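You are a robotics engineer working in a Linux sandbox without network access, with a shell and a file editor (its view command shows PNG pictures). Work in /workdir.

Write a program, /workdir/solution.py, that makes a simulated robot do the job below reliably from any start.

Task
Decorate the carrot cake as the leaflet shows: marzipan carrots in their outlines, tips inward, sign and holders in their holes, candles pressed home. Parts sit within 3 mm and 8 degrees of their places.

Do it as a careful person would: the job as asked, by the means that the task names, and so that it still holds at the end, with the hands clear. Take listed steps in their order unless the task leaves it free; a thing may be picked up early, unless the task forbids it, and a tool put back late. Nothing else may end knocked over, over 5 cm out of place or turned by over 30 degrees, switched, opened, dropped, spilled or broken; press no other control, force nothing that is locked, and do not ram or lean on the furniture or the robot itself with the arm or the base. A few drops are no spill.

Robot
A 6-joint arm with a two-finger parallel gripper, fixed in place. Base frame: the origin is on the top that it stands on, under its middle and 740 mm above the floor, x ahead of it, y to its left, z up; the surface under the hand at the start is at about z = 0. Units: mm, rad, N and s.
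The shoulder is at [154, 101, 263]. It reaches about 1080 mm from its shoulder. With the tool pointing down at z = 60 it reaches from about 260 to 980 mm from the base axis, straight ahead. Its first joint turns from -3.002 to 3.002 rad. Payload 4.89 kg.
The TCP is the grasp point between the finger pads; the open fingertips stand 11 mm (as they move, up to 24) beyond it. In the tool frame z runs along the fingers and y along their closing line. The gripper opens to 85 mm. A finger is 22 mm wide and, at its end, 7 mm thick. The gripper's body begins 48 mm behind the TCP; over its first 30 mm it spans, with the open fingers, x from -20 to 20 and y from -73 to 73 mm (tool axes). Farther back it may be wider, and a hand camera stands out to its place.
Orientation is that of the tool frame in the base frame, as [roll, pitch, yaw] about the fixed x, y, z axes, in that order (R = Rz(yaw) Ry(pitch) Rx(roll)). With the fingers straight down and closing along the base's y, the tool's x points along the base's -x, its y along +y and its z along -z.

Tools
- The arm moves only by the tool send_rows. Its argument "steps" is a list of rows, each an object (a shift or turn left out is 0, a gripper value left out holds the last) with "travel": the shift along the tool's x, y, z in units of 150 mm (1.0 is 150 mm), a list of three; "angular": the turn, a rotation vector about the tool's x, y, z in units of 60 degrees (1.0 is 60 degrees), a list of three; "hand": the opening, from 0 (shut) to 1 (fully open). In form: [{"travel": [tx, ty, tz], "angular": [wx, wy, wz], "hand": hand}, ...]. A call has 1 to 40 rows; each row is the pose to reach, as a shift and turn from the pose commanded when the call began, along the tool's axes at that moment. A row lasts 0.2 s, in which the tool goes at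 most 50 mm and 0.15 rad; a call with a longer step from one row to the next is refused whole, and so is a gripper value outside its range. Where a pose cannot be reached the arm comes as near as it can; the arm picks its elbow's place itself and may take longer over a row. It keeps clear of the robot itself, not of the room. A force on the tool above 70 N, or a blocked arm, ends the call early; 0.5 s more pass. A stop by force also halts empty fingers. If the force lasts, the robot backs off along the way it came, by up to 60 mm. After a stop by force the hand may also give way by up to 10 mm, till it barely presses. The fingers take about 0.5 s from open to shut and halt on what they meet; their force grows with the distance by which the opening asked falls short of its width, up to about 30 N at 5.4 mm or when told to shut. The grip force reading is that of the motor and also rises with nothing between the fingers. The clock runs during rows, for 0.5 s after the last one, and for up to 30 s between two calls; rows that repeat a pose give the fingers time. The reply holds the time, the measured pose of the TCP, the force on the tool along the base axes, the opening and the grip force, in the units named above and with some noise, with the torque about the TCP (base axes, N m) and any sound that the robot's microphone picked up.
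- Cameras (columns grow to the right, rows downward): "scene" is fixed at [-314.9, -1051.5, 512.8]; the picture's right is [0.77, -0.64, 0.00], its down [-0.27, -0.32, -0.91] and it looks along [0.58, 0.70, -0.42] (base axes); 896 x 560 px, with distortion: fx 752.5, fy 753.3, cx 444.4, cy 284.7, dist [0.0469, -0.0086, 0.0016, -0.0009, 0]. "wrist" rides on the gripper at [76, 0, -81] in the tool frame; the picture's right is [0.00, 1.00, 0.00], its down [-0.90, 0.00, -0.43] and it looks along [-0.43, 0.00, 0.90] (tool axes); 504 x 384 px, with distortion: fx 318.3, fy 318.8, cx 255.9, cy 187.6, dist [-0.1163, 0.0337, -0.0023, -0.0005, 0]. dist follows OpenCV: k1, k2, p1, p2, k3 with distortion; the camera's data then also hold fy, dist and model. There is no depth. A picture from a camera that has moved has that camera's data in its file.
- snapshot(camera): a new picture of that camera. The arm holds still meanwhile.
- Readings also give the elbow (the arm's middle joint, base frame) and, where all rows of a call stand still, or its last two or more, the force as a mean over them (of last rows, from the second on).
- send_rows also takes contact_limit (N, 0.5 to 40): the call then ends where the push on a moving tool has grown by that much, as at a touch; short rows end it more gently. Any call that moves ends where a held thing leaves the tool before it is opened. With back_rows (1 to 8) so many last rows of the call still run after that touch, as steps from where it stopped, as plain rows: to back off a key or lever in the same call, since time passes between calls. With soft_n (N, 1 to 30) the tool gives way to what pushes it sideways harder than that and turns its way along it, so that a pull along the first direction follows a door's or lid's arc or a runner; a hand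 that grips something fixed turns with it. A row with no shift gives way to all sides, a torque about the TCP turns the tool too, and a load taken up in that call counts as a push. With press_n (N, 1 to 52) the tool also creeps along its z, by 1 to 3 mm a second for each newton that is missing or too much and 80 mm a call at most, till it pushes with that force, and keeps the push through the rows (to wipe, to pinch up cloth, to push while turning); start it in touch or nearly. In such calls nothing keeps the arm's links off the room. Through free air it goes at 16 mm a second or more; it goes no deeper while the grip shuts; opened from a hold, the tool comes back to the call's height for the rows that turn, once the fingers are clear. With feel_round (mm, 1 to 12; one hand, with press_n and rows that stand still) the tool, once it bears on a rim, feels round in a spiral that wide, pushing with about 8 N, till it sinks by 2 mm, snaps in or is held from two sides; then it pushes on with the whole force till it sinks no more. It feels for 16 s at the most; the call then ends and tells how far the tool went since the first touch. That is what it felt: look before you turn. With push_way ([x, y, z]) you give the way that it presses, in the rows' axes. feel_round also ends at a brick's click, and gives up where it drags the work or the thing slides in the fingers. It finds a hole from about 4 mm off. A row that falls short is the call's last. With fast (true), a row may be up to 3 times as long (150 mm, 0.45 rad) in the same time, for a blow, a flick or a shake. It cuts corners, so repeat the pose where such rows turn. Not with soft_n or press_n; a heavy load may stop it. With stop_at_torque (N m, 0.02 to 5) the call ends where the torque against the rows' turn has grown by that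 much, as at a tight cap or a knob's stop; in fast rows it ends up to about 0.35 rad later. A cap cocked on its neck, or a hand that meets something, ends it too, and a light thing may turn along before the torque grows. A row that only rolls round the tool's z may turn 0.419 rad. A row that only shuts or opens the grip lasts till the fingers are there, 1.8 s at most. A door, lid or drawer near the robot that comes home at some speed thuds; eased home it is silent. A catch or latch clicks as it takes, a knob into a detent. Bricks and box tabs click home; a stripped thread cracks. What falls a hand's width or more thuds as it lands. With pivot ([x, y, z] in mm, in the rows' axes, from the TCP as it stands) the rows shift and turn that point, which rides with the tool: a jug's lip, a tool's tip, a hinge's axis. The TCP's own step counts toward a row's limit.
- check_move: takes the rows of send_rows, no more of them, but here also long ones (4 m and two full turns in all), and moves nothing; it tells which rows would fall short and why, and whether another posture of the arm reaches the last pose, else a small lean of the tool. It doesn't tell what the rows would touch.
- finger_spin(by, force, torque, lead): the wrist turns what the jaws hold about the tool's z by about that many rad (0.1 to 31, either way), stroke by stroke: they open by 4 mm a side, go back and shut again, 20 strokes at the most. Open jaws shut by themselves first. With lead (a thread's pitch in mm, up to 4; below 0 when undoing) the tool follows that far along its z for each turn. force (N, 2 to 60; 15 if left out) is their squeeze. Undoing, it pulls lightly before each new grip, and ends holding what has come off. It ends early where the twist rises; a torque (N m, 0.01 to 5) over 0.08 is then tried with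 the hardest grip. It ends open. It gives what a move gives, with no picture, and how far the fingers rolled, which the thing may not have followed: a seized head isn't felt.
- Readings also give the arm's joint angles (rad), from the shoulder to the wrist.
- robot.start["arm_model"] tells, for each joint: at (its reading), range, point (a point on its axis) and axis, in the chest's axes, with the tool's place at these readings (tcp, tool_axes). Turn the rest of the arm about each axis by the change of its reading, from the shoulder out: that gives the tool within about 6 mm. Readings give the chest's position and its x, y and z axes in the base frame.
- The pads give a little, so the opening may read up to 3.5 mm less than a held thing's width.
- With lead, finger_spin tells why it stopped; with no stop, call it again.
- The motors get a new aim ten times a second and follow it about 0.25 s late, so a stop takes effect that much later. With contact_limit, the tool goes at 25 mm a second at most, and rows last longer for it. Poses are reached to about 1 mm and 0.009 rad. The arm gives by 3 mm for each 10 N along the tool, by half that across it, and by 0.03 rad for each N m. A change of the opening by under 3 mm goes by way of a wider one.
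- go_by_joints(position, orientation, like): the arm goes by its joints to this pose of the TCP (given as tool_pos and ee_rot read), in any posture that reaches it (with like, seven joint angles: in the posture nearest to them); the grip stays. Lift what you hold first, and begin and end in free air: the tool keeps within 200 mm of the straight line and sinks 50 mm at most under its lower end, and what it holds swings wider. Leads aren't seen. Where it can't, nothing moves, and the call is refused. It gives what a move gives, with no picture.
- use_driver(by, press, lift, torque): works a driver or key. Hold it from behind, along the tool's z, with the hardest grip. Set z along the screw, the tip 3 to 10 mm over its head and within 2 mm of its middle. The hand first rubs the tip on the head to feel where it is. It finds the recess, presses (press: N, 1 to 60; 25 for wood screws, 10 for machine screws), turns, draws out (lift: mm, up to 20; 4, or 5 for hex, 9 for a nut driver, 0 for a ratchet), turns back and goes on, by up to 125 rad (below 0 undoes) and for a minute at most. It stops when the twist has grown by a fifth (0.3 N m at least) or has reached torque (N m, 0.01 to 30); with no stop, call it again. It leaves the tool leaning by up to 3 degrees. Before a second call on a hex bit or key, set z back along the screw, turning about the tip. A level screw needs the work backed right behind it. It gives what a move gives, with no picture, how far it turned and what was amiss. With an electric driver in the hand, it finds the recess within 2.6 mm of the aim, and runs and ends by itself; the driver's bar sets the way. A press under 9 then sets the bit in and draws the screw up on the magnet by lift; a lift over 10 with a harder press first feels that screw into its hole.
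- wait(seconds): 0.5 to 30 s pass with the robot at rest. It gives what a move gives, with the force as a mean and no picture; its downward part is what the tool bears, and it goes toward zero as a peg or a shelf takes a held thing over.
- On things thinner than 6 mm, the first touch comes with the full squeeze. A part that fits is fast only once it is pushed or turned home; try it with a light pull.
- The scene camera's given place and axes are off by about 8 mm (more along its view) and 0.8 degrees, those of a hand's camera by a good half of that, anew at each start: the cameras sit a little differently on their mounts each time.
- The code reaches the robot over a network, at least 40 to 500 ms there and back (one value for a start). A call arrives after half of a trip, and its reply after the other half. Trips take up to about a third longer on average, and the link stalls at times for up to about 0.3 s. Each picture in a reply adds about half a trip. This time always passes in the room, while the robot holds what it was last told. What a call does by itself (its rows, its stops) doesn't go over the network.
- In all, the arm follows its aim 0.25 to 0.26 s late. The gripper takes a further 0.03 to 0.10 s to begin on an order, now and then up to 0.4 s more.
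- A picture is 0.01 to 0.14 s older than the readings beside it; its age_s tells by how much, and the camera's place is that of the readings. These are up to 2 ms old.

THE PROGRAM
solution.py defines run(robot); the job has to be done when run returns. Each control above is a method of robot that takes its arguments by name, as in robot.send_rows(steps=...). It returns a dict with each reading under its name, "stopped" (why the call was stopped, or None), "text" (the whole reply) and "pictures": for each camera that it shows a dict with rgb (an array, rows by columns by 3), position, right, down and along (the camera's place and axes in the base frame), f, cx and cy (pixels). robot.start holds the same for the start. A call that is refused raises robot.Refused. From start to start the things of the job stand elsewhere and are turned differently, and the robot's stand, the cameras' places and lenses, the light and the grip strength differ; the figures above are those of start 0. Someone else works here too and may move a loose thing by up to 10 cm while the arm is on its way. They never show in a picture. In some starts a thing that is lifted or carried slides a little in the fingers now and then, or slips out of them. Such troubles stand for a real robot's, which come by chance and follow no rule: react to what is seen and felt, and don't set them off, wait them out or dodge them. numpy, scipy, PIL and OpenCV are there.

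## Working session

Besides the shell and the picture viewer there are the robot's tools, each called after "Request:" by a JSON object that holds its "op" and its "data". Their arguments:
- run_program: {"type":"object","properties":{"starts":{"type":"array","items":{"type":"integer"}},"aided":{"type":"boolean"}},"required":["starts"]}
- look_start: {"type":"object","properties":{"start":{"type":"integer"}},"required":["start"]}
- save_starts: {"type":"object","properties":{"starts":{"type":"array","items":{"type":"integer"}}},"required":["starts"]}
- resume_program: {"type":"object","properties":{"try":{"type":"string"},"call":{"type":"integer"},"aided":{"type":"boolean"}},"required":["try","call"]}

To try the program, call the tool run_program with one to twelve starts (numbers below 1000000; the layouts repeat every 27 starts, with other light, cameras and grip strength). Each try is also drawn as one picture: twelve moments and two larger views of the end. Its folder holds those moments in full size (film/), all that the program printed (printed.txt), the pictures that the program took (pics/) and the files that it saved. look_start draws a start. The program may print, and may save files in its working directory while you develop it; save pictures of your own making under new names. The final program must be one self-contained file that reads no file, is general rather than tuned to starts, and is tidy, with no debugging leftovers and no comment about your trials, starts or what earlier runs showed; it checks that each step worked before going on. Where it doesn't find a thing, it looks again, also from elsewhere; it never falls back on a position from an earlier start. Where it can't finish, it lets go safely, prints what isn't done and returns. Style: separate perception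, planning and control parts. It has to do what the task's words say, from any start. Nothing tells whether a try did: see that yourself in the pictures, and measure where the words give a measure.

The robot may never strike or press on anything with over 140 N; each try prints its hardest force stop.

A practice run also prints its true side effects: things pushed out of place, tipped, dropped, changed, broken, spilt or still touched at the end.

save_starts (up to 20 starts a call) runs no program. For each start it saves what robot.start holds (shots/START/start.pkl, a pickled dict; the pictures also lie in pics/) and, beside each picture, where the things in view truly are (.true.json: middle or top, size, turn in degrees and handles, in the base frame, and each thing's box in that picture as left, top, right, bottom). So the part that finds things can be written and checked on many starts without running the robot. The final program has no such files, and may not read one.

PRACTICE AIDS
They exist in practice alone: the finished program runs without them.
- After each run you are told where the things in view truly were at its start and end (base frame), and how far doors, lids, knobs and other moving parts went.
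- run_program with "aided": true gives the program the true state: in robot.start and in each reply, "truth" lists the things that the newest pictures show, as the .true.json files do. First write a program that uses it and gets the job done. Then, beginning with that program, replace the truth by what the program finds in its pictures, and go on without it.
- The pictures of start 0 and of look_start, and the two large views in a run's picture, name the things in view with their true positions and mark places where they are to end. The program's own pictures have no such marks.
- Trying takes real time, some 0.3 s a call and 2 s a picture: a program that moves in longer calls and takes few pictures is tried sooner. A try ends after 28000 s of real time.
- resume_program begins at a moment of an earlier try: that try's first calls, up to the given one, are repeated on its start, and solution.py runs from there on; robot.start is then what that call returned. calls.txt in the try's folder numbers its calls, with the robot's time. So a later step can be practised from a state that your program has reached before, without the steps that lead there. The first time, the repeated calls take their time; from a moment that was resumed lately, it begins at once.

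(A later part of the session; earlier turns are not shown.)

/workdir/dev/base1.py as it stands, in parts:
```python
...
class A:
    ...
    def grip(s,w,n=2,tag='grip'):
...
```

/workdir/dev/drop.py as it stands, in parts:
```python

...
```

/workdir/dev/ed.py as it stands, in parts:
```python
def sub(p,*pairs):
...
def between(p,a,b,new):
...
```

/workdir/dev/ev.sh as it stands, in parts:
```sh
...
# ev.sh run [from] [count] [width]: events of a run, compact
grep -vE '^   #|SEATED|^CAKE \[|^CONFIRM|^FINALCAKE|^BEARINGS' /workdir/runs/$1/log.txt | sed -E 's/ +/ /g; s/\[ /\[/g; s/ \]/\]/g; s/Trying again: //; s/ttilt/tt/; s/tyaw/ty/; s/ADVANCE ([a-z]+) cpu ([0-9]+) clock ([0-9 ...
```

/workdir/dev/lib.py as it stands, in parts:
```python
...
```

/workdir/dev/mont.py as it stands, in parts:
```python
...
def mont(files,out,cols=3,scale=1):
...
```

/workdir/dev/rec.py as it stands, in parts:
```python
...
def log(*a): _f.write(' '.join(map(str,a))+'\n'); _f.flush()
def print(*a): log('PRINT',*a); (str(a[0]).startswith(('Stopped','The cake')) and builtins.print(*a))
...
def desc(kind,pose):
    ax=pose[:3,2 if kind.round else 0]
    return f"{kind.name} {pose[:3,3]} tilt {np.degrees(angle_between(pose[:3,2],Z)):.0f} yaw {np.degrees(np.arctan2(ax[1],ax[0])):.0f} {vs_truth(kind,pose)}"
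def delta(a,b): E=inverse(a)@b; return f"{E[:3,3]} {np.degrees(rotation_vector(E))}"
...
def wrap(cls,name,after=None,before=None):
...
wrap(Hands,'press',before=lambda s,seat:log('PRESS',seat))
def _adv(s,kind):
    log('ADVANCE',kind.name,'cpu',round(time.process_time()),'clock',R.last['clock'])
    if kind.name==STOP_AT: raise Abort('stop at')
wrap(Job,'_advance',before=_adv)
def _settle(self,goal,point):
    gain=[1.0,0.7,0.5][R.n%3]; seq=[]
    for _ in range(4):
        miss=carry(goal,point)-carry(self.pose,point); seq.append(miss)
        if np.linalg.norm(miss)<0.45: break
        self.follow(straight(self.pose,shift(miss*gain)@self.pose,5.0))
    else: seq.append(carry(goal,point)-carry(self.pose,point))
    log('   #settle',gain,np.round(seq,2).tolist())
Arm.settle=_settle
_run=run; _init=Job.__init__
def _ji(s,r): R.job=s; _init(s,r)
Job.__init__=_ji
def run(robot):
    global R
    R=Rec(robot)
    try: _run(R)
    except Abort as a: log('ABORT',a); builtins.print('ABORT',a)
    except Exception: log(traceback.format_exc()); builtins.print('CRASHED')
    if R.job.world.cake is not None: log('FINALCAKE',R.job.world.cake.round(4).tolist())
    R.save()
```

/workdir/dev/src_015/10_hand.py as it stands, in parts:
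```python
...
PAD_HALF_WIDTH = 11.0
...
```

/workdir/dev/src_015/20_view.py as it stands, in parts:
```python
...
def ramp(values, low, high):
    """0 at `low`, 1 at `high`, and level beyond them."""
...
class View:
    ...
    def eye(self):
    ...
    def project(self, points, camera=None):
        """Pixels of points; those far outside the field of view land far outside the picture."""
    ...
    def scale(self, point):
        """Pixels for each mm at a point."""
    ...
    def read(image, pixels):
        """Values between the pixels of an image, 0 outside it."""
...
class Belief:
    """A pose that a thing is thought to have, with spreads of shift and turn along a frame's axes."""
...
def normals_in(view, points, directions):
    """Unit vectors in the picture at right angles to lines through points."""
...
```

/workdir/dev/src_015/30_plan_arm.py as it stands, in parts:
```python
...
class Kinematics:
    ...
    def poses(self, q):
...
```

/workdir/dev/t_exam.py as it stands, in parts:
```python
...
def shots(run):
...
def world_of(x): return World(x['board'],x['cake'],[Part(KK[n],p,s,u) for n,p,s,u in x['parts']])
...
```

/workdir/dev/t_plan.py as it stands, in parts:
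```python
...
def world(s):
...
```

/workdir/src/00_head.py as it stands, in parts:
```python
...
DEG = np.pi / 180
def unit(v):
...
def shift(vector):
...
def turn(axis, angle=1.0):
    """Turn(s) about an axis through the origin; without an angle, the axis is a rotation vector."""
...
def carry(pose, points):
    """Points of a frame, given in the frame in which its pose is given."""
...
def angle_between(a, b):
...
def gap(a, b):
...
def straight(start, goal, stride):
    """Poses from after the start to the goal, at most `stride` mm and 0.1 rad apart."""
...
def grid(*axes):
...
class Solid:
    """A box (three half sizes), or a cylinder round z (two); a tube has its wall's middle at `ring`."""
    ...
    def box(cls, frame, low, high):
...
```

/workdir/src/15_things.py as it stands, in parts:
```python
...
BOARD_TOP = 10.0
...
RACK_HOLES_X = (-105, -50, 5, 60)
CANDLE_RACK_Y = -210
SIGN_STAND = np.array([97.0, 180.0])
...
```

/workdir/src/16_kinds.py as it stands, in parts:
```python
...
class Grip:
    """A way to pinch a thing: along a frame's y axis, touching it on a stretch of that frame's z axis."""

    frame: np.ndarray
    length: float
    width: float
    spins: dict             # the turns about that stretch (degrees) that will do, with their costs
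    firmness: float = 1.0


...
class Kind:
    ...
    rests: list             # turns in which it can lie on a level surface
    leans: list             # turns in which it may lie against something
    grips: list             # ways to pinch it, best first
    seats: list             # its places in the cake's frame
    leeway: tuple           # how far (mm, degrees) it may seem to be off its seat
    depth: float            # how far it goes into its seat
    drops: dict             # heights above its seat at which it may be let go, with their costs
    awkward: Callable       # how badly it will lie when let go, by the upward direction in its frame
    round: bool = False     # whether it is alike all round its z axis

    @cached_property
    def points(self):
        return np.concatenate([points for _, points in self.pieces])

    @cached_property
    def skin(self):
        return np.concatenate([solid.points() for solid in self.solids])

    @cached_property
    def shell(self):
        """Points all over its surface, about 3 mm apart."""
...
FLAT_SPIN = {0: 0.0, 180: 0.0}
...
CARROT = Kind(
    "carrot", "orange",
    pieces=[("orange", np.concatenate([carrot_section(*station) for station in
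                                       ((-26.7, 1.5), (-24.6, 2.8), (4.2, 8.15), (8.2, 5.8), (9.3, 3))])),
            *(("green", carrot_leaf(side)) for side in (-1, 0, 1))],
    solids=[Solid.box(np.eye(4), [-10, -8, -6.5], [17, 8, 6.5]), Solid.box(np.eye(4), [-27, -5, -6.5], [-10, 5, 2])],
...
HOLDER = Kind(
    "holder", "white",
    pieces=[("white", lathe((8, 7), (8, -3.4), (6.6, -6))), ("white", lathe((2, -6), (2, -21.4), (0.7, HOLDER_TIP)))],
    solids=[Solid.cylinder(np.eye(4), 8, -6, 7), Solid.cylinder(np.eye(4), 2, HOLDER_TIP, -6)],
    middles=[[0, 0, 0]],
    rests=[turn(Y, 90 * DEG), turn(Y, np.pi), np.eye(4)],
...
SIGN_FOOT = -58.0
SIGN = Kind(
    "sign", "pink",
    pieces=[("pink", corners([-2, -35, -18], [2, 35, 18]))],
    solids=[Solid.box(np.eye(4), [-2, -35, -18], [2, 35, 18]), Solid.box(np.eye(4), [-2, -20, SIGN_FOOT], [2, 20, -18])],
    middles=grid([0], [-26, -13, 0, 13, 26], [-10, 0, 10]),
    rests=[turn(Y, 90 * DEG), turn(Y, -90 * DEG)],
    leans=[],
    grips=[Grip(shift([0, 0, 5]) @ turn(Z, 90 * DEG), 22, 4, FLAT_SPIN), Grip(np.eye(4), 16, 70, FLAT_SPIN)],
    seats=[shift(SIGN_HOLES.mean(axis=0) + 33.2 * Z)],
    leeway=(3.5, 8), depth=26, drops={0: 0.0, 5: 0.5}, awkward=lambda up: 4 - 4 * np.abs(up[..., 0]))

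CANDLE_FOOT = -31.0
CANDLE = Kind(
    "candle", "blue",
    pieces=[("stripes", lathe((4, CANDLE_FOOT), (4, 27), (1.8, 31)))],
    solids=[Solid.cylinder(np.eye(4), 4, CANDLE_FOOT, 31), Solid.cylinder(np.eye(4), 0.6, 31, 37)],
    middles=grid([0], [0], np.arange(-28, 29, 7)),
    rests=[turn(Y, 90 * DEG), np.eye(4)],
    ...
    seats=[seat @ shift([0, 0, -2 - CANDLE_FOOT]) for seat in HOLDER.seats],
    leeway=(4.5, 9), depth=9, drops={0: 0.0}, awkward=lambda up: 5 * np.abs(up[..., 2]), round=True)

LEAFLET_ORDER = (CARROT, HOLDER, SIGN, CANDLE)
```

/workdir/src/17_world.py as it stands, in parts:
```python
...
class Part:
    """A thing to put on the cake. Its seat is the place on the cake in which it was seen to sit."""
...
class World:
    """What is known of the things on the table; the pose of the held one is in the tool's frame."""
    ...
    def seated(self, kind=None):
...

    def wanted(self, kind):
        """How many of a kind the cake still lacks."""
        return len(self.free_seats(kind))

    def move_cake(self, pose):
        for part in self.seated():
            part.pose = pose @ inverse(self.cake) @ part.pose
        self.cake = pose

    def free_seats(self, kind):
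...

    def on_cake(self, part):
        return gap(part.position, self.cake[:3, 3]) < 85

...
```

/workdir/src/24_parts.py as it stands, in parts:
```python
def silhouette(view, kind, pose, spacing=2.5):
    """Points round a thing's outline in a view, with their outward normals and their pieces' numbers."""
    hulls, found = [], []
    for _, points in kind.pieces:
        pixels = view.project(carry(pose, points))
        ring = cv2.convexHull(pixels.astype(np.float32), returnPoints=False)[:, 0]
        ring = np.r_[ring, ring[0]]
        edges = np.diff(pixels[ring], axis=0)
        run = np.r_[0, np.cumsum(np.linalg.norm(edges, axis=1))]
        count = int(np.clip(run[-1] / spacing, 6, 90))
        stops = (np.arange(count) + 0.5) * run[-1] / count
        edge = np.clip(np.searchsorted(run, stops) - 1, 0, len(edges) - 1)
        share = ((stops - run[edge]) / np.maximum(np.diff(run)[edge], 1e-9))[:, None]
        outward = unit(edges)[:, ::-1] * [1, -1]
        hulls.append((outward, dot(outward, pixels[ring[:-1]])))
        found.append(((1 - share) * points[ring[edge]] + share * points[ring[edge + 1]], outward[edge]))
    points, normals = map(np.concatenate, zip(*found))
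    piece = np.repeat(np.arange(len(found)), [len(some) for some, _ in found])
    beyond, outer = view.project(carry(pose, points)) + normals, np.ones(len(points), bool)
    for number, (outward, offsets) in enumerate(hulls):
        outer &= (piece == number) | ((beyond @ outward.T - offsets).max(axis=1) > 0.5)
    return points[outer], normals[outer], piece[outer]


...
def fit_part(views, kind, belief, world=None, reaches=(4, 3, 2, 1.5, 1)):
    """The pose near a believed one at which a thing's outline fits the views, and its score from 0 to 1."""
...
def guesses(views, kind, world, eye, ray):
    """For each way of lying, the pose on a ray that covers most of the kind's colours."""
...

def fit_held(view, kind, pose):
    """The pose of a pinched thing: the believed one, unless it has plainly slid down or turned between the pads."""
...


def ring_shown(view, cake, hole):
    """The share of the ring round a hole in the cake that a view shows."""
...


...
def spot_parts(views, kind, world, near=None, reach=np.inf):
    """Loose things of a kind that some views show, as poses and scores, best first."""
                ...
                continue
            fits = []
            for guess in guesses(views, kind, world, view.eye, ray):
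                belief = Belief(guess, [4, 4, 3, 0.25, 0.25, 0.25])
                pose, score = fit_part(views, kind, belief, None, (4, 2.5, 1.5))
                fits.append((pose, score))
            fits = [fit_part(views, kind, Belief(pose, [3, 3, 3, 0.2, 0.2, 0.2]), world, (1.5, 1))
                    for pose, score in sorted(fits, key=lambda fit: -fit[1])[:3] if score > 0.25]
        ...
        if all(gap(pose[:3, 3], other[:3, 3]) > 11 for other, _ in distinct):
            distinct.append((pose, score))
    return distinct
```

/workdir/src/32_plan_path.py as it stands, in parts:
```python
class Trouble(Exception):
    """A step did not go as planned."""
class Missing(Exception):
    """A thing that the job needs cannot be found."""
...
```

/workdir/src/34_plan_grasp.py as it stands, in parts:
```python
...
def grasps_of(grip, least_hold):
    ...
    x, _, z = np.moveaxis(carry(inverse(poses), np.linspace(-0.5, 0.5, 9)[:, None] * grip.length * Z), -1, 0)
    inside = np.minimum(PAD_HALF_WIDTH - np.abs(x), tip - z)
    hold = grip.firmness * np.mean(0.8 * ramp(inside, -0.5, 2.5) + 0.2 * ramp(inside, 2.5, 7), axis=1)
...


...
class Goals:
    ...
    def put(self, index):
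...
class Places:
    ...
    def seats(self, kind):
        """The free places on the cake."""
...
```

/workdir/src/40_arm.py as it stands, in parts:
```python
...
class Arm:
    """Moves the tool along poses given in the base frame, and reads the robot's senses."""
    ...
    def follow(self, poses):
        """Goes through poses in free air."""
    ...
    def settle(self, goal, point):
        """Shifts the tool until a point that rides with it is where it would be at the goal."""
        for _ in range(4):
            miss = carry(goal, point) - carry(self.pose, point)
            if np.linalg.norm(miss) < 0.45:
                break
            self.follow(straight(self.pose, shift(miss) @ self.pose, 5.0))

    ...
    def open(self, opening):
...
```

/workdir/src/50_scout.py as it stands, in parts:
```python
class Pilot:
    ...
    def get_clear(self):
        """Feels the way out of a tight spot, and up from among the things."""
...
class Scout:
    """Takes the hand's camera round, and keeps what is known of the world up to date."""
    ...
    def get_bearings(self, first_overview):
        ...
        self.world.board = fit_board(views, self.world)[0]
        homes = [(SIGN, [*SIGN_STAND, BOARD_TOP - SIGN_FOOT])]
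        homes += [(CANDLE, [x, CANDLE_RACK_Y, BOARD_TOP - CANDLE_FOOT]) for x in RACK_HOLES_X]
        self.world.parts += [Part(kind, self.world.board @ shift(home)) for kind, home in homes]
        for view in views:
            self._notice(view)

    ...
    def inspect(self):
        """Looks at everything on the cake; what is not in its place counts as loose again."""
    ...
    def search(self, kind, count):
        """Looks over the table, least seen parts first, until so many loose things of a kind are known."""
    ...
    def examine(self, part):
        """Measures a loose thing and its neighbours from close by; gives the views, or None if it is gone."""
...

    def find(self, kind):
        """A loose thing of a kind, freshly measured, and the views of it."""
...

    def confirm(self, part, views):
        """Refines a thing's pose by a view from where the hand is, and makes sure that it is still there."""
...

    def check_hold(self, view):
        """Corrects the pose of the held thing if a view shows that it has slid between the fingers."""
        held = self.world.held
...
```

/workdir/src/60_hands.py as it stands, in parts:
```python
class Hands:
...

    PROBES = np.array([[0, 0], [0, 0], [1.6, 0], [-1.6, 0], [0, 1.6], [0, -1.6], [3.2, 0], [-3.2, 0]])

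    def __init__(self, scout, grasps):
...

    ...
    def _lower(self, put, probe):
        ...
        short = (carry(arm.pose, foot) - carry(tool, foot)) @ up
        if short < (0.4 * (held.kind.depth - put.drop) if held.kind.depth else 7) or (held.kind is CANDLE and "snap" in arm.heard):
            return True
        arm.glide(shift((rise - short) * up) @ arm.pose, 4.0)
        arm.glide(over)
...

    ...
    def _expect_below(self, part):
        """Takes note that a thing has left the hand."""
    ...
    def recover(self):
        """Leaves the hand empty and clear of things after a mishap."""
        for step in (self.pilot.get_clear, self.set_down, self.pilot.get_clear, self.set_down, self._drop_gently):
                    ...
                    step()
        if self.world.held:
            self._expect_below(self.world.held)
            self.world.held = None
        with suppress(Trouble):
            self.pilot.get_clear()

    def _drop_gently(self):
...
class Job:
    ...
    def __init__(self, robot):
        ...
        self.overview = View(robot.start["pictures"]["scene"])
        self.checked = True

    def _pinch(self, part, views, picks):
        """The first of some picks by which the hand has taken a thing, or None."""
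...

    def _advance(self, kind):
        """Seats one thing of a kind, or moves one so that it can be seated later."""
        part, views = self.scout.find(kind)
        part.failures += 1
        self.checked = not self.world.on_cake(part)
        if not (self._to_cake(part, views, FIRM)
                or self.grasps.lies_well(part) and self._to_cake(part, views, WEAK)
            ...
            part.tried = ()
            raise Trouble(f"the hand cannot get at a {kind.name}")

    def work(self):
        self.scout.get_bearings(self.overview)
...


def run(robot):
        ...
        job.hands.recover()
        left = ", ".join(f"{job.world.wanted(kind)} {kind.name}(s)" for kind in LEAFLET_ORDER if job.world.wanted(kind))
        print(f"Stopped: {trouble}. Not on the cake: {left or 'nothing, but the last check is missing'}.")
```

```bash
cd /workdir; for f in runs/01[2-9]_*/log.txt; do awk -v f=$f '/^TOOK (True|carrot|holder|sign|candle)/{n++; k=0; if($2!="True")last=$0} /^TAKE/{last=$0} /^HOVER/{k=100} /rows/{k++} /^   #.*left the tool/{match($0,/stopped in row [0-9]+/); print f, "carry",n,"call",k,substr($0,RSTART+11,RLENGTH-11),"of",$4,"|",substr(last,6,60)}' $f; done | sed 's#runs/##; s#/log.txt##'; for f in runs/01[2-9]_*/log.txt; do grep -cE '^TOOK (True|carrot|holder|sign|candle)' $f; done | paste -sd+ | bc; grep -n 'snap' runs/019_start30/log.txt | grep -E 'examine' | head -14 | awk '{printf "%s ",$4}'; cat dev/shots.py | head -20
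```

```text
015_start14 carry 3 call 3 row 1 of 20 | carrot grip rough w16 o32 33^ pad(-8,-3)
015_start14 carry 4 call 1 row 4 of 5 | carrot grip rough w34 o50 60^ pad(-7,-4)
015_start16 carry 3 call 1 row 5 of 5 | carrot grip 0 w16 o32 29v pad(3,0)
015_start18 carry 4 call 1 row 4 of 5 | carrot grip rough w23 o32 47v pad(8,-3)
015_start19 carry 1 call 125 row 1 of 1 | carrot grip rough w16 o32 29^ pad(2,-3)
015_start19 carry 1 call 147 row 1 of 1 | carrot grip rough w16 o32 8 pad(-2,-3)
015_start19 carry 2 call 3 row 12 of 27 | carrot grip rough w16 o32 21^ pad(-8,-2)
015_start5 carry 2 call 1 row 5 of 5 | carrot grip 0 w16 o32 17 pad(-7,1)
015_start8 carry 1 call 1 row 4 of 5 | carrot grip rough w16 o32 8 pad(5,-3)
017_start19 carry 5 call 3 row 26 of 29 | carrot grip 0 o40>16.4 30v pad(5,3) skew20 bench
019_start28 carry 1 call 2 row 6 of 6 | holder grip 1 o32>3.9 15v pad(0,9)  bench
6 7 9 10 18 19 25 26 27 28 32 33 35 36 import sys,pickle
from mont import mont
d=sys.argv[1]; S=pickle.load(open(f'/workdir/runs/{d}/shots.pkl','rb'))
idx=[int(a) for a in sys.argv[4:]]
mont([S[i]['picture']['rgb'] for i in idx],'/workdir/pics/a.png',int(sys.argv[2]),float(sys.argv[3]))bash: bc: command not found
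```

```bash
cd /workdir; grep -B3 -A3 -m1 'TOOK holder' runs/019_start28/log.txt | cut -c1-170; grep -A2 -m1 'TAKE carrot grip 0 w16 o32 29v pad(3,0)' runs/015_start16/log.txt >/dev/null; ./py dev/shots.py 019_start30 3 1.0 25 26 27 28 32 33
```

```text
   #39 t=84.2 rows 2  [56.1, -660.9, 38.1] [-180.   15. -137.] F [0.3, 0.6, -0.3] o 31.9 0.2  
   #settle 0.5 [[-1.0, -0.73, 0.29], [-0.44, 0.64, 0.78], [-0.0, -0.53, 0.59], [-0.7, -0.23, -0.41], [-0.1, 0.07, 0.09]]
   #40 t=85.5 rows 1  [56.0, -660.9, 38.1] [-180.   15. -137.] F [-0.2, 0.1, -0.4] o 3.9 32.1  ['mean force: [-0.03, 0.08, 0.23]']
TOOK holder grip 1 o32>3.9 15v pad(0,9)  bench
   #41 t=86.8 rows 3  [56.0, -660.8, 43.4] [-180.   15. -137.] F [0.4, 0.5, 0.2] o 3.9 31.5  
   #42 t=88.8 rows 6  [46.1, -668.0, 94.2] [-180.   15. -137.] F [-0.6, 0.5, -0.7] o 0.1 26.9 STOP stopped in row 6: the held thing left the tool; the commanded pose is n
PRINT Trying again: a move ended early: stopped in row 6: the held thing left the tool; the commanded pose is now the measured one.
```

View /workdir/pics/a.png

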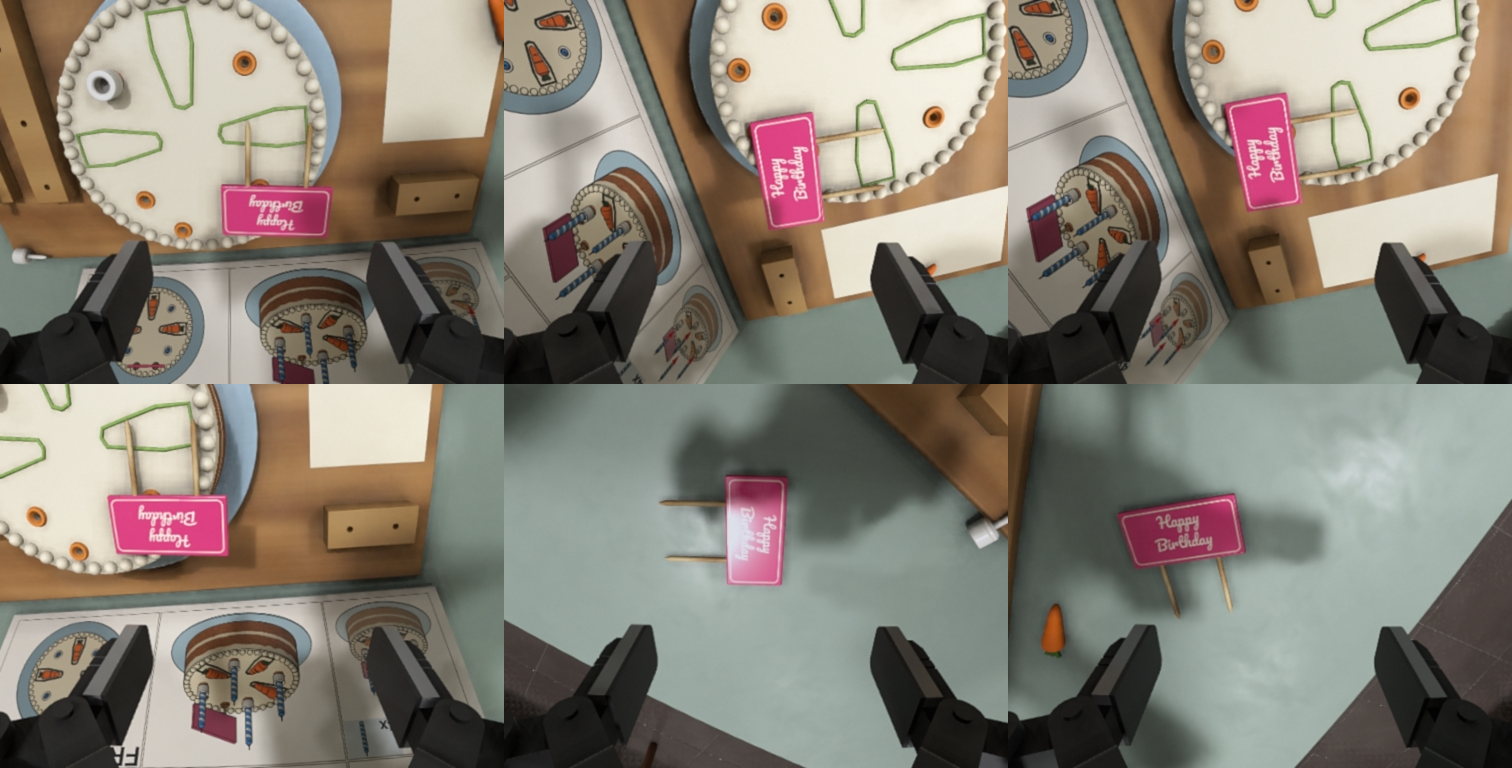

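```bash
cd /workdir
cat > /tmp/t.py <<'EOF'
from t_exam import *
ims=[]
def crop(v,p,h=55):
    c=v.project(p).round().astype(int); im=np.pad(v.rgb,((h,h),(h,h),(0,0)))[c[1]:c[1]+2*h,c[0]:c[0]+2*h]; return im.astype(np.uint8)
for run in ('019_start0','015_start9'):
    S=shots(run); w=world_of(S[-1]); sg=[p for p in w.parts if p.kind is SIGN][0]; cd=[p for p in w.seated(CANDLE)][0]
    L=[x for x in S[-14:] if 'inspect' in x['tag']][-4:]
    for x in L: ims.append(crop(x['view'],sg.position,70))
    for x in L[-2:]: ims.append(cv2.resize(crop(x['view'],carry(cd.pose,20*Z),35),(140,140),interpolation=cv2.INTER_CUBIC))
mont(ims,'pics/a.png',6,1.7)
EOF
./py /tmp/t.py; cat > /tmp/s.py <<'EOF'
import glob,ast,numpy as np
D={}
for f in glob.glob('runs/019*/log.txt'):
    for l in open(f):
        if '#settle' in l:
            _,g,rest=l.split(None,2); D.setdefault(g,[]).append(np.array(ast.literal_eval(rest)))
for g,L in sorted(D.items()):
    n=lambda k:np.mean([np.linalg.norm(s[min(k,len(s)-1)]) for s in L])
    print(g,len(L),'calls',np.mean([len(s)-1 for s in L]).round(2),[round(n(k),2) for k in range(5)],'max',max(np.linalg.norm(s[-1]) for s in L).round(2))
EOF
python3 /tmp/s.py
```

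```text
0.5 19 calls 3.47 [np.float64(1.3), np.float64(0.82), np.float64(0.71), np.float64(0.68), np.float64(0.59)] max 1.08
0.7 15 calls 3.07 [np.float64(1.09), np.float64(0.69), np.float64(0.6), np.float64(0.66), np.float64(0.73)] max 1.23
1.0 12 calls 2.92 [np.float64(1.41), np.float64(0.68), np.float64(0.65), np.float64(0.68), np.float64(0.59)] max 1.18
```

View /workdir/pics/a.png

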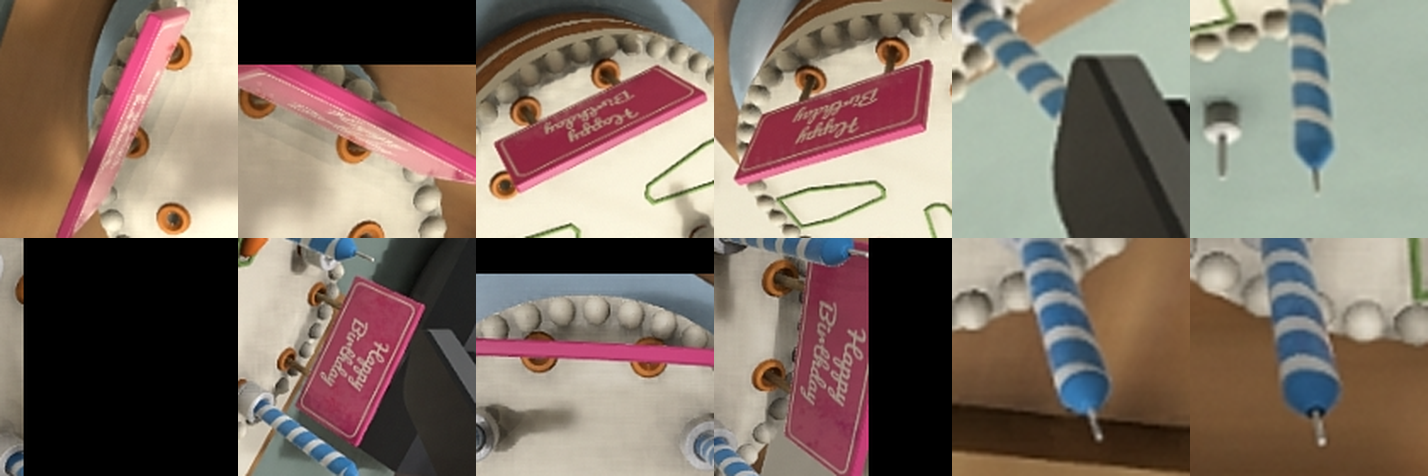

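```bash
cd /workdir; cat > /tmp/t.py <<'EOF'
from t_exam import *
for run in ('017_start8','017_start18','017_start19','017_start5','015_start9','015_start13'):
    S=shots(run); A=[];B=[]; i=0
    while i<len(S)-1:
        a,b=S[i],S[i+1]
        if not(a['tag'].endswith('track_cake') and b['tag'].endswith('track_cake')) or b['held']: i+=1; continue
        i+=2; w=world_of(b); V=[a['view'],b['view']]
        if w.seated(CANDLE): continue
        for k in range(4):
            if (i+k)%4>1: continue
            p,sc=fit_part(V,HOLDER,Belief(w.cake@HOLDER.seats[k],[1,1,2,.05,.05,.05]),w,(1.5,1))
            (B if k in w.free_seats(HOLDER) else A).append(sc)
    print(run,'seated',np.sort(A).round(2),'empty max',np.sort(B)[-3:].round(2))
EOF
./py /tmp/t.py
```

```text
017_start8 seated [0.29 0.71 0.72] empty max [0.06 0.06 0.07]
017_start18 seated [0.44 0.49 0.5  0.57 0.58 0.62 0.67 0.69] empty max [0.05 0.06 0.09]
017_start19 seated [0.59 0.61 0.65 0.7  0.76] empty max [0.06 0.07 0.07]
017_start5 seated [0.66 0.67 0.72 0.76] empty max [0.06 0.07 0.08]
015_start9 seated [0.53 0.54 0.57 0.57 0.63 0.73 0.73 0.79] empty max [0.06 0.06 0.08]
015_start13 seated [0.55 0.59 0.6  0.61 0.62 0.63 0.65] empty max [0.06 0.08 0.08]
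```

```bash
cd /workdir; grep -h -A6 -E '^(TOOK candle|TAKE candle)' runs/01[5-9]*/log.txt >/dev/null; for f in runs/01[5-9]*/log.txt; do awk '/^(TOOK|TAKE) candle/{c=1} c&&/^LOWERED/{print $2,($0~/snap/)}' $f; done | sort | uniq -c
cat > /tmp/e.py <<'EOF'
from ed import *
sub('src/16_kinds.py',
("    firmness: float = 1.0\n","    thickness: float = 0.0  # how wide a flat face the pads meet\n    firmness: float = 1.0\n"),
("""    round: bool = False     # whether it is alike all round its z axis
""","""    round: bool = False     # whether it is alike all round its z axis
    homes: tuple = ()       # the places in the board's frame at which it stands at first
    flips: tuple = ()       # turns that leave its outline as it is
    sticks: tuple = ()      # the ends of its thin parts, which tell those turns apart
"""),
("""    solids=[Solid.box(np.eye(4), [-2, -35, -18], [2, 35, 18]), Solid.box(np.eye(4), [-2, -20, SIGN_FOOT], [2, 20, -18])],
""","""    solids=[Solid.box(np.eye(4), [-2, -35, -18], [2, 35, 18]),
            Solid.box(np.eye(4), [-1.5, -20, SIGN_FOOT], [1.5, 20, -18])],
"""),
("    leans=[],\n","    leans=[turn(Y, 50 * DEG), turn(X, 35 * DEG) @ turn(Y, 90 * DEG)],\n"),
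("Grip(np.eye(4), 16, 70, FLAT_SPIN)],","Grip(np.eye(4), 12, 70, FLAT_SPIN, 4)],"),
("awkward=lambda up: 4 - 4 * np.abs(up[..., 0]))","""awkward=lambda up: 4 - 4 * np.abs(up[..., 0]),
    homes=(shift([*SIGN_STAND, BOARD_TOP - SIGN_FOOT]),),
    flips=tuple(turn(axis, np.pi) for axis in (X, Y, Z)), sticks=tuple(([0, y, -22], [0, y, -52]) for y in (-18, 18)))"""),
("awkward=lambda up: 5 * np.abs(up[..., 2]), round=True)","""awkward=lambda up: 5 * np.abs(up[..., 2]), round=True,
    homes=tuple(shift([x, CANDLE_RACK_Y, BOARD_TOP - CANDLE_FOOT]) for x in RACK_HOLES_X),
    flips=(turn(Y, np.pi),), sticks=(([0, 0, 32.5], [0, 0, 36]),))"""))
sub('src/34_plan_grasp.py',("inside = np.minimum(PAD_HALF_WIDTH - np.abs(x), tip - z)","inside = np.minimum(PAD_HALF_WIDTH - np.abs(x), tip - z) + grip.thickness / 2"))
sub('src/17_world.py',("""    def on_cake(self, part):""","""    def sockets(self, kind):
        \"\"\"The poses in which a loose thing may stand in a hole.\"\"\"
        seats = [self.cake @ kind.seats[seat] for seat in self.free_seats(kind) if kind.depth]
        return seats + [self.board @ home for home in kind.homes]

    def on_cake(self, part):"""))
between('src/24_parts.py','def fit_held(','def ring_shown(','''def stick_shown(view, pose, ends):
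    """How plainly a thin stick stands out from what is on both sides of it."""
    points = carry(pose, np.linspace(*ends, 8))
    across = normals_in(view, points, unit(points[-1] - points[0])) * view.scale(points[0])
    pixels = view.project(points) + across * np.arange(-4, 4.1, 0.5)[:, None, None]
    rgb = view.read(view.rgb, pixels)
    middle, sides = rgb[5:-5], np.stack([rgb[:-10], rgb[10:]])
    ridge = np.linalg.norm(middle - sides, axis=-1).min(axis=0) / (sides.mean(axis=(0, -1)) + 30)
    return np.mean(np.minimum(ridge, 0.4) * view.read(view.clear, pixels).min(axis=0), axis=1).max()


def lettering_shown(view, pose):
    """How well a view bears out that the sign's lettering is on its -x face, from -1 to 1."""
    facing = unit(view.eye - pose[:3, 3]) @ pose[:3, 0]
    pixels = view.project(carry(pose, grid([2 * np.sign(facing)], np.arange(-20, 20), np.arange(-12, 12))))
    red, green = view.read(view.rgb, pixels).reshape(40, 24, 3)[..., :2].transpose(2, 0, 1)
    detail = np.abs(green - cv2.GaussianBlur(green, (0, 0), 2)).mean() / (red.mean() + 10)
    return -facing * (2 * ramp(detail, 0.015, 0.05) - 1) * view.read(view.clear, pixels).min()


def right_way_round(views, kind, pose):
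    """Of the poses in which a thing has the same outline, the one that its sticks and lettering bear out."""
    def evidence(option):
        sticks = sum(stick_shown(view, option, ends) for view in views for ends in kind.sticks)
        return sticks + sum(lettering_shown(view, option) for view in views if kind is SIGN)

    options = [pose, *(pose @ flip for flip in kind.flips)]
    return max((option for option in options if option[2, 2] > -0.9 or not kind.flips), key=evidence)


''')
sub('src/24_parts.py',("""    found = []
    for view in views:
        for ray in peaks""","""    found = [fit_part(views, kind, Belief(pose, [1.5, 1.5, 3, 0.05, 0.05, 0.05]), world, (2.5, 1.5, 1))
             for pose in world.sockets(kind) if near is None or gap(pose[:3, 3], near) < reach]
    found = [(pose, score + 0.2) for pose, score in found if score > 0.3]
    for view in views:
        for ray in peaks"""),
("""            fits = []
            for guess in guesses(views, kind, world, view.eye, ray):
                belief = Belief(guess, [4, 4, 3, 0.25, 0.25, 0.25])
                pose, score = fit_part(views, kind, belief, None, (4, 2.5, 1.5))
                fits.append((pose, score))
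""","""            fits = [fit_part(views, kind, Belief(guess, [4, 4, 3, 0.25, 0.25, 0.25]), None, (4, 2.5, 1.5))
                    for guess in guesses(views, kind, world, view.eye, ray)]
"""),
("distinct.append((pose, score))","distinct.append((right_way_round(views, kind, pose), score))"))
sub('src/50_scout.py',("""        homes = [(SIGN, [*SIGN_STAND, BOARD_TOP - SIGN_FOOT])]
        homes += [(CANDLE, [x, CANDLE_RACK_Y, BOARD_TOP - CANDLE_FOOT]) for x in RACK_HOLES_X]
        self.world.parts += [Part(kind, self.world.board @ shift(home)) for kind, home in homes]
""","""        self.world.parts += [Part(kind, self.world.board @ home) for kind in LEAFLET_ORDER for home in kind.homes]
"""))
between('src/50_scout.py','    def find(self','    def confirm(','''    def find(self, kind, latest=False):
        """A loose thing of a kind, or the one that was let go last, freshly measured; and the views of it."""
        count = len(self.world.loose(kind)) if latest else 1
        for _ in range(12):
            self.search(kind, count)
            loose = self.world.loose(kind)
            if not loose:
                break
            part = loose[-1] if latest else min(loose, key=self._turn_of)
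            part.failures += 1
            views = self.examine(part)
            if views:
                part.failures -= 1
                return part, views
        raise Missing(f"no further {kind.name} is to be seen")

''')
between('src/50_scout.py','\n    def check_hold(',None,'')
sub('src/40_arm.py',("""        for _ in range(4):
            miss = carry(goal, point) - carry(self.pose, point)
            if np.linalg.norm(miss) < 0.45:
                break
            self.follow(straight(self.pose, shift(miss) @ self.pose, 5.0))""","""        for share in (0.9, 0.6):
            miss = carry(goal, point) - carry(self.pose, point)
            if np.linalg.norm(miss) > 0.65:
                self.follow(straight(self.pose, shift(share * miss) @ self.pose, 5.0))"""))
sub('src/60_hands.py',("""    PROBES = np.array([[0, 0], [0, 0], [1.6, 0], [-1.6, 0], [0, 1.6], [0, -1.6], [3.2, 0], [-3.2, 0]])
""","""    # Where to feel for a hole; a thing that slides between the pads does so along the first axis.
    PROBES = [(0, 0), (0, 0), (2, 0), (-2, 0), (0, 1.8), (0, -1.8), *product((4.5, -4.5, 7, -7, 9.5, -9.5), [0])]
"""),
("""        if short < (0.4 * (held.kind.depth - put.drop) if held.kind.depth else 7) or (held.kind is CANDLE and "snap" in arm.heard):
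            return True
""","""        enough = 0.4 * (held.kind.depth - put.drop) if held.kind.depth else 7
        if "snap" in arm.heard if held.kind is CANDLE else short < enough:
            return True
"""),
("""    def _advance(self, kind):
        \"\"\"Seats one thing of a kind, or moves one so that it can be seated later.\"\"\"
        part, views = self.scout.find(kind)
        part.failures += 1
        self.checked = not self.world.on_cake(part)
""","""    def _advance(self, part, views):
        \"\"\"Seats a thing, or moves it so that it can be seated later.\"\"\"
        part.failures += 1
        self.checked &= not self.world.on_cake(part)
"""),("get at a {kind.name}","get at a {part.kind.name}"))
between('src/60_hands.py','    def work(self','def run(robot)','''    def _step(self):
        """Sees first to a thing that was dropped, then to checking the cake, then to the leaflet's next thing."""
        dropped, self.dropped = self.dropped, None
        if dropped:
            self._advance(*self.scout.find(dropped.kind, latest=True))
        elif not self.checked:
            self.scout.inspect()
            self.checked = True
        else:
            self._advance(*self.scout.find(self.world.lacking()[0]))

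    def work(self):
        self.scout.get_bearings(self.overview)
        for kind in (CARROT, HOLDER):
            self.scout.search(kind, len(kind.seats))
        fewest, steps_in_vain = len(self.world.lacking()), 0
        while self.world.lacking() or not self.checked:
            try:
                self._step()
            except Trouble as trouble:
                print(f"Trying again: {trouble}.")
                self.checked &= self.world.held is None
                self.dropped = self.hands.recover()
            steps_in_vain += 1
            if self.checked and len(self.world.lacking()) < fewest:
                fewest, steps_in_vain = len(self.world.lacking()), 0
            if steps_in_vain > self.MOST_STEPS_IN_VAIN:
                raise Trouble("it has taken too many tries")


''')
sub('src/60_hands.py',("        self.checked = True\n\n    def _pinch","        self.checked, self.dropped = True, None\n\n    def _pinch"),
("""        left = ", ".join(f"{job.world.wanted(kind)} {kind.name}(s)" for kind in LEAFLET_ORDER if job.world.wanted(kind))
""","""        left = ", ".join(kind.name for kind in job.world.lacking())
"""),
('''"""Leaves the hand empty and clear of things after a mishap."""''','''"""Leaves the hand empty and clear of things after a mishap; gives the thing that it has dropped, if any."""'''),
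("""        if self.world.held:
            self._expect_below(self.world.held)
            self.world.held = None
        with suppress(Trouble):
            self.pilot.get_clear()
""","""        dropped, self.world.held = self.world.held, None
        if dropped:
            self._expect_below(dropped)
        with suppress(Trouble):
            self.pilot.get_clear()
        return dropped
"""))
between('src/17_world.py','    def wanted(self','    def move_cake','''    def lacking(self):
        """The kinds of the things that the cake still lacks, one by one in the leaflet's order."""
        return [kind for kind in LEAFLET_ORDER for _ in self.free_seats(kind)]

''')
s=open('dev/rec.py').read()
i=s.index("def _settle"); j=s.index("_run=run;"); s=s[:i]+s[j:]
s=s.replace("def _adv(s,kind):\n","def _adv(s,part,views):\n    kind=part.kind\n")
s=s.replace('''tilt {np.degrees(angle_between(pose[:3,2],Z)):.0f} yaw''','''tilt {np.degrees(angle_between(pose[:3,2],Z)):.0f} {('textup' if pose[2,0]<-0.5 else 'textdown' if pose[2,0]>0.5 else '') if kind is SIGN else ''} yaw''')
s=s.replace("wrap(Job,'_advance',before=_adv)","wrap(Job,'_advance',before=_adv)\nwrap(Scout,'find',before=lambda s,k,latest=False:log('FIND','!'*latest))")
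open('dev/rec.py','w').write(s)
sub('dev/ev.sh',("ADV c\\2 t\\3/","c\\2/"),("/^(TOOK|","/^(c[0-9]|TOOK|"))
open('dev/drop.py','w').write('''
MAX_REAL=2400; MAX_SHOTS=150; MAX_CPU=350
NEED={'carrot':0,'holder':1,'sign':1,'candle':1}; DROPS={'sign':2,'candle':2,'holder':1}
World.lacking=lambda s:[k for k in LEAFLET_ORDER for _ in range(NEED[k.name]-len(s.seated(k)))]
_fs=World.free_seats
World.free_seats=lambda s,k:[i for i in _fs(s,k) if k is not CANDLE or i in [p.seat for p in s.seated(HOLDER)]]
_search=Scout.search
Scout.search=lambda s,k,n:_search(s,k,n if 'find' in [f.name for f in traceback.extract_stack()] else min(n,NEED[k.name]))
_follow=Arm.follow; _rng=np.random.default_rng()
def _fol(s,poses):
    h=R.job.world.held; st=[f.name for f in traceback.extract_stack()]
    if h and DROPS.get(h.kind.name) and 'travel' in st and 'seat' in st:
        DROPS[h.kind.name]-=1; k=int(_rng.uniform(0.6 if h.kind is HOLDER else 0.0,0.95)*len(poses))+1
        _follow(s,poses[:k]); log('DROPPING',h.kind.name,(s.pose@h.pose)[:3,3]); s.open(30+s.opening*0.6); s.open(0); raise Trouble('test drop')
    _follow(s,poses)
Arm.follow=_fol
''')
EOF
./py /tmp/e.py; cat > /tmp/t.py <<'EOF'
from t_exam import *
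for run in ('019_start30','019_start31'):
  S=shots(run); i=0; n=0
  while i<len(S)-1 and n<9:
    a,b=S[i],S[i+1]
    if not(a['tag'].endswith('examine') and b['tag'].endswith('examine')): i+=1; continue
    i+=2; V=[a['view'],b['view']]; w=world_of(b); T=[t for t in b['truth'] if 'sign' in t['name']]
    if not T or gap(T[0]['centre'],V[0].eye)>260: continue
    w.parts=[p for p in w.parts if p.kind is not SIGN]; t0=time.time(); n+=1
    for p,sc in spot_parts(V,SIGN,w,np.array(T[0]['centre']),110)[:1]:
        print(run,i,'%.2f'%sc,carry(p,[0,0,-20])-T[0]['centre'],'x',p[:3,0],[(round(float(sum(stick_shown(v,o,e) for v in V for e in SIGN.sticks)),2),round(float(sum(lettering_shown(v,o) for v in V)),2)) for o in [p,p@SIGN.flips[0],p@SIGN.flips[2]]],'%.1fs'%(time.time()-t0))
EOF
./py /tmp/t.py
```

```text
     27 True 1
019_start30 20 1.10 [0.79 0.77 0.16] x [ 0.7   0.71 -0.01] [(0.84, 1.06), (0.48, 1.06), (0.84, -1.06)] 0.1s
019_start30 27 0.72 [ 0.65 -0.04  7.07] x [-0.08 -0.04 -1.  ] [(0.95, 1.74), (0.31, 1.74), (0.95, -1.74)] 1.5s
019_start30 29 0.62 [0.33 0.03 3.53] x [-0.01  0.01 -1.  ] [(1.17, 1.86), (0.26, 1.86), (1.17, -1.86)] 0.8s
019_start30 34 0.59 [-0.3   0.49  0.01] x [ 0. -0. -1.] [(1.41, 1.42), (0.15, 1.46), (1.41, -1.42)] 0.6s
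019_start30 37 0.65 [-0.58  0.3   0.  ] x [ 0. -0. -1.] [(1.39, 1.87), (0.11, 1.87), (1.39, -1.87)] 0.6s
019_start30 40 0.70 [-0.26 -0.41  0.01] x [-0. -0. -1.] [(1.36, 1.88), (0.08, 1.88), (1.36, -1.88)] 0.5s
019_start30 42 0.72 [-0.4  -0.06  0.01] x [-0. -0. -1.] [(1.51, 1.86), (0.07, 1.86), (1.51, -1.86)] 0.3s
019_start30 45 0.66 [-0.05 -0.57  0.02] x [-0.  0. -1.] [(1.41, 1.87), (0.12, 1.87), (1.41, -1.87)] 0.5s
019_start30 48 0.75 [0.17 0.33 0.03] x [ 0. -0. -1.] [(1.45, 1.87), (0.05, 1.87), (1.45, -1.87)] 0.4s
019_start31 16 0.91 [-0.35  1.19 -0.09] x [ 0.71  0.71 -0.04] [(0.72, 0.6), (0.69, 0.6), (0.72, -0.6)] 0.1s
019_start31 21 0.77 [-1.22 -0.88  0.07] x [-0.65 -0.76 -0.01] [(1.19, 0.53), (0.47, 0.53), (1.19, -0.52)] 0.1s
019_start31 27 0.84 [-1.23 -0.97 -0.61] x [-0.65 -0.76 -0.  ] [(1.03, 0.37), (0.54, 0.36), (1.03, -0.35)] 0.1s
019_start31 54 0.75 [ 3.36  3.39 -0.13] x [-0.63 -0.75 -0.17] [(0.93, 0.23), (0.88, 0.24), (0.93, -0.25)] 0.1s
019_start31 68 0.52 [-0.41  0.28  3.73] x [-0.65 -0.76 -0.01] [(0.94, 0.19), (0.53, 0.2), (0.94, -0.18)] 0.8s
```

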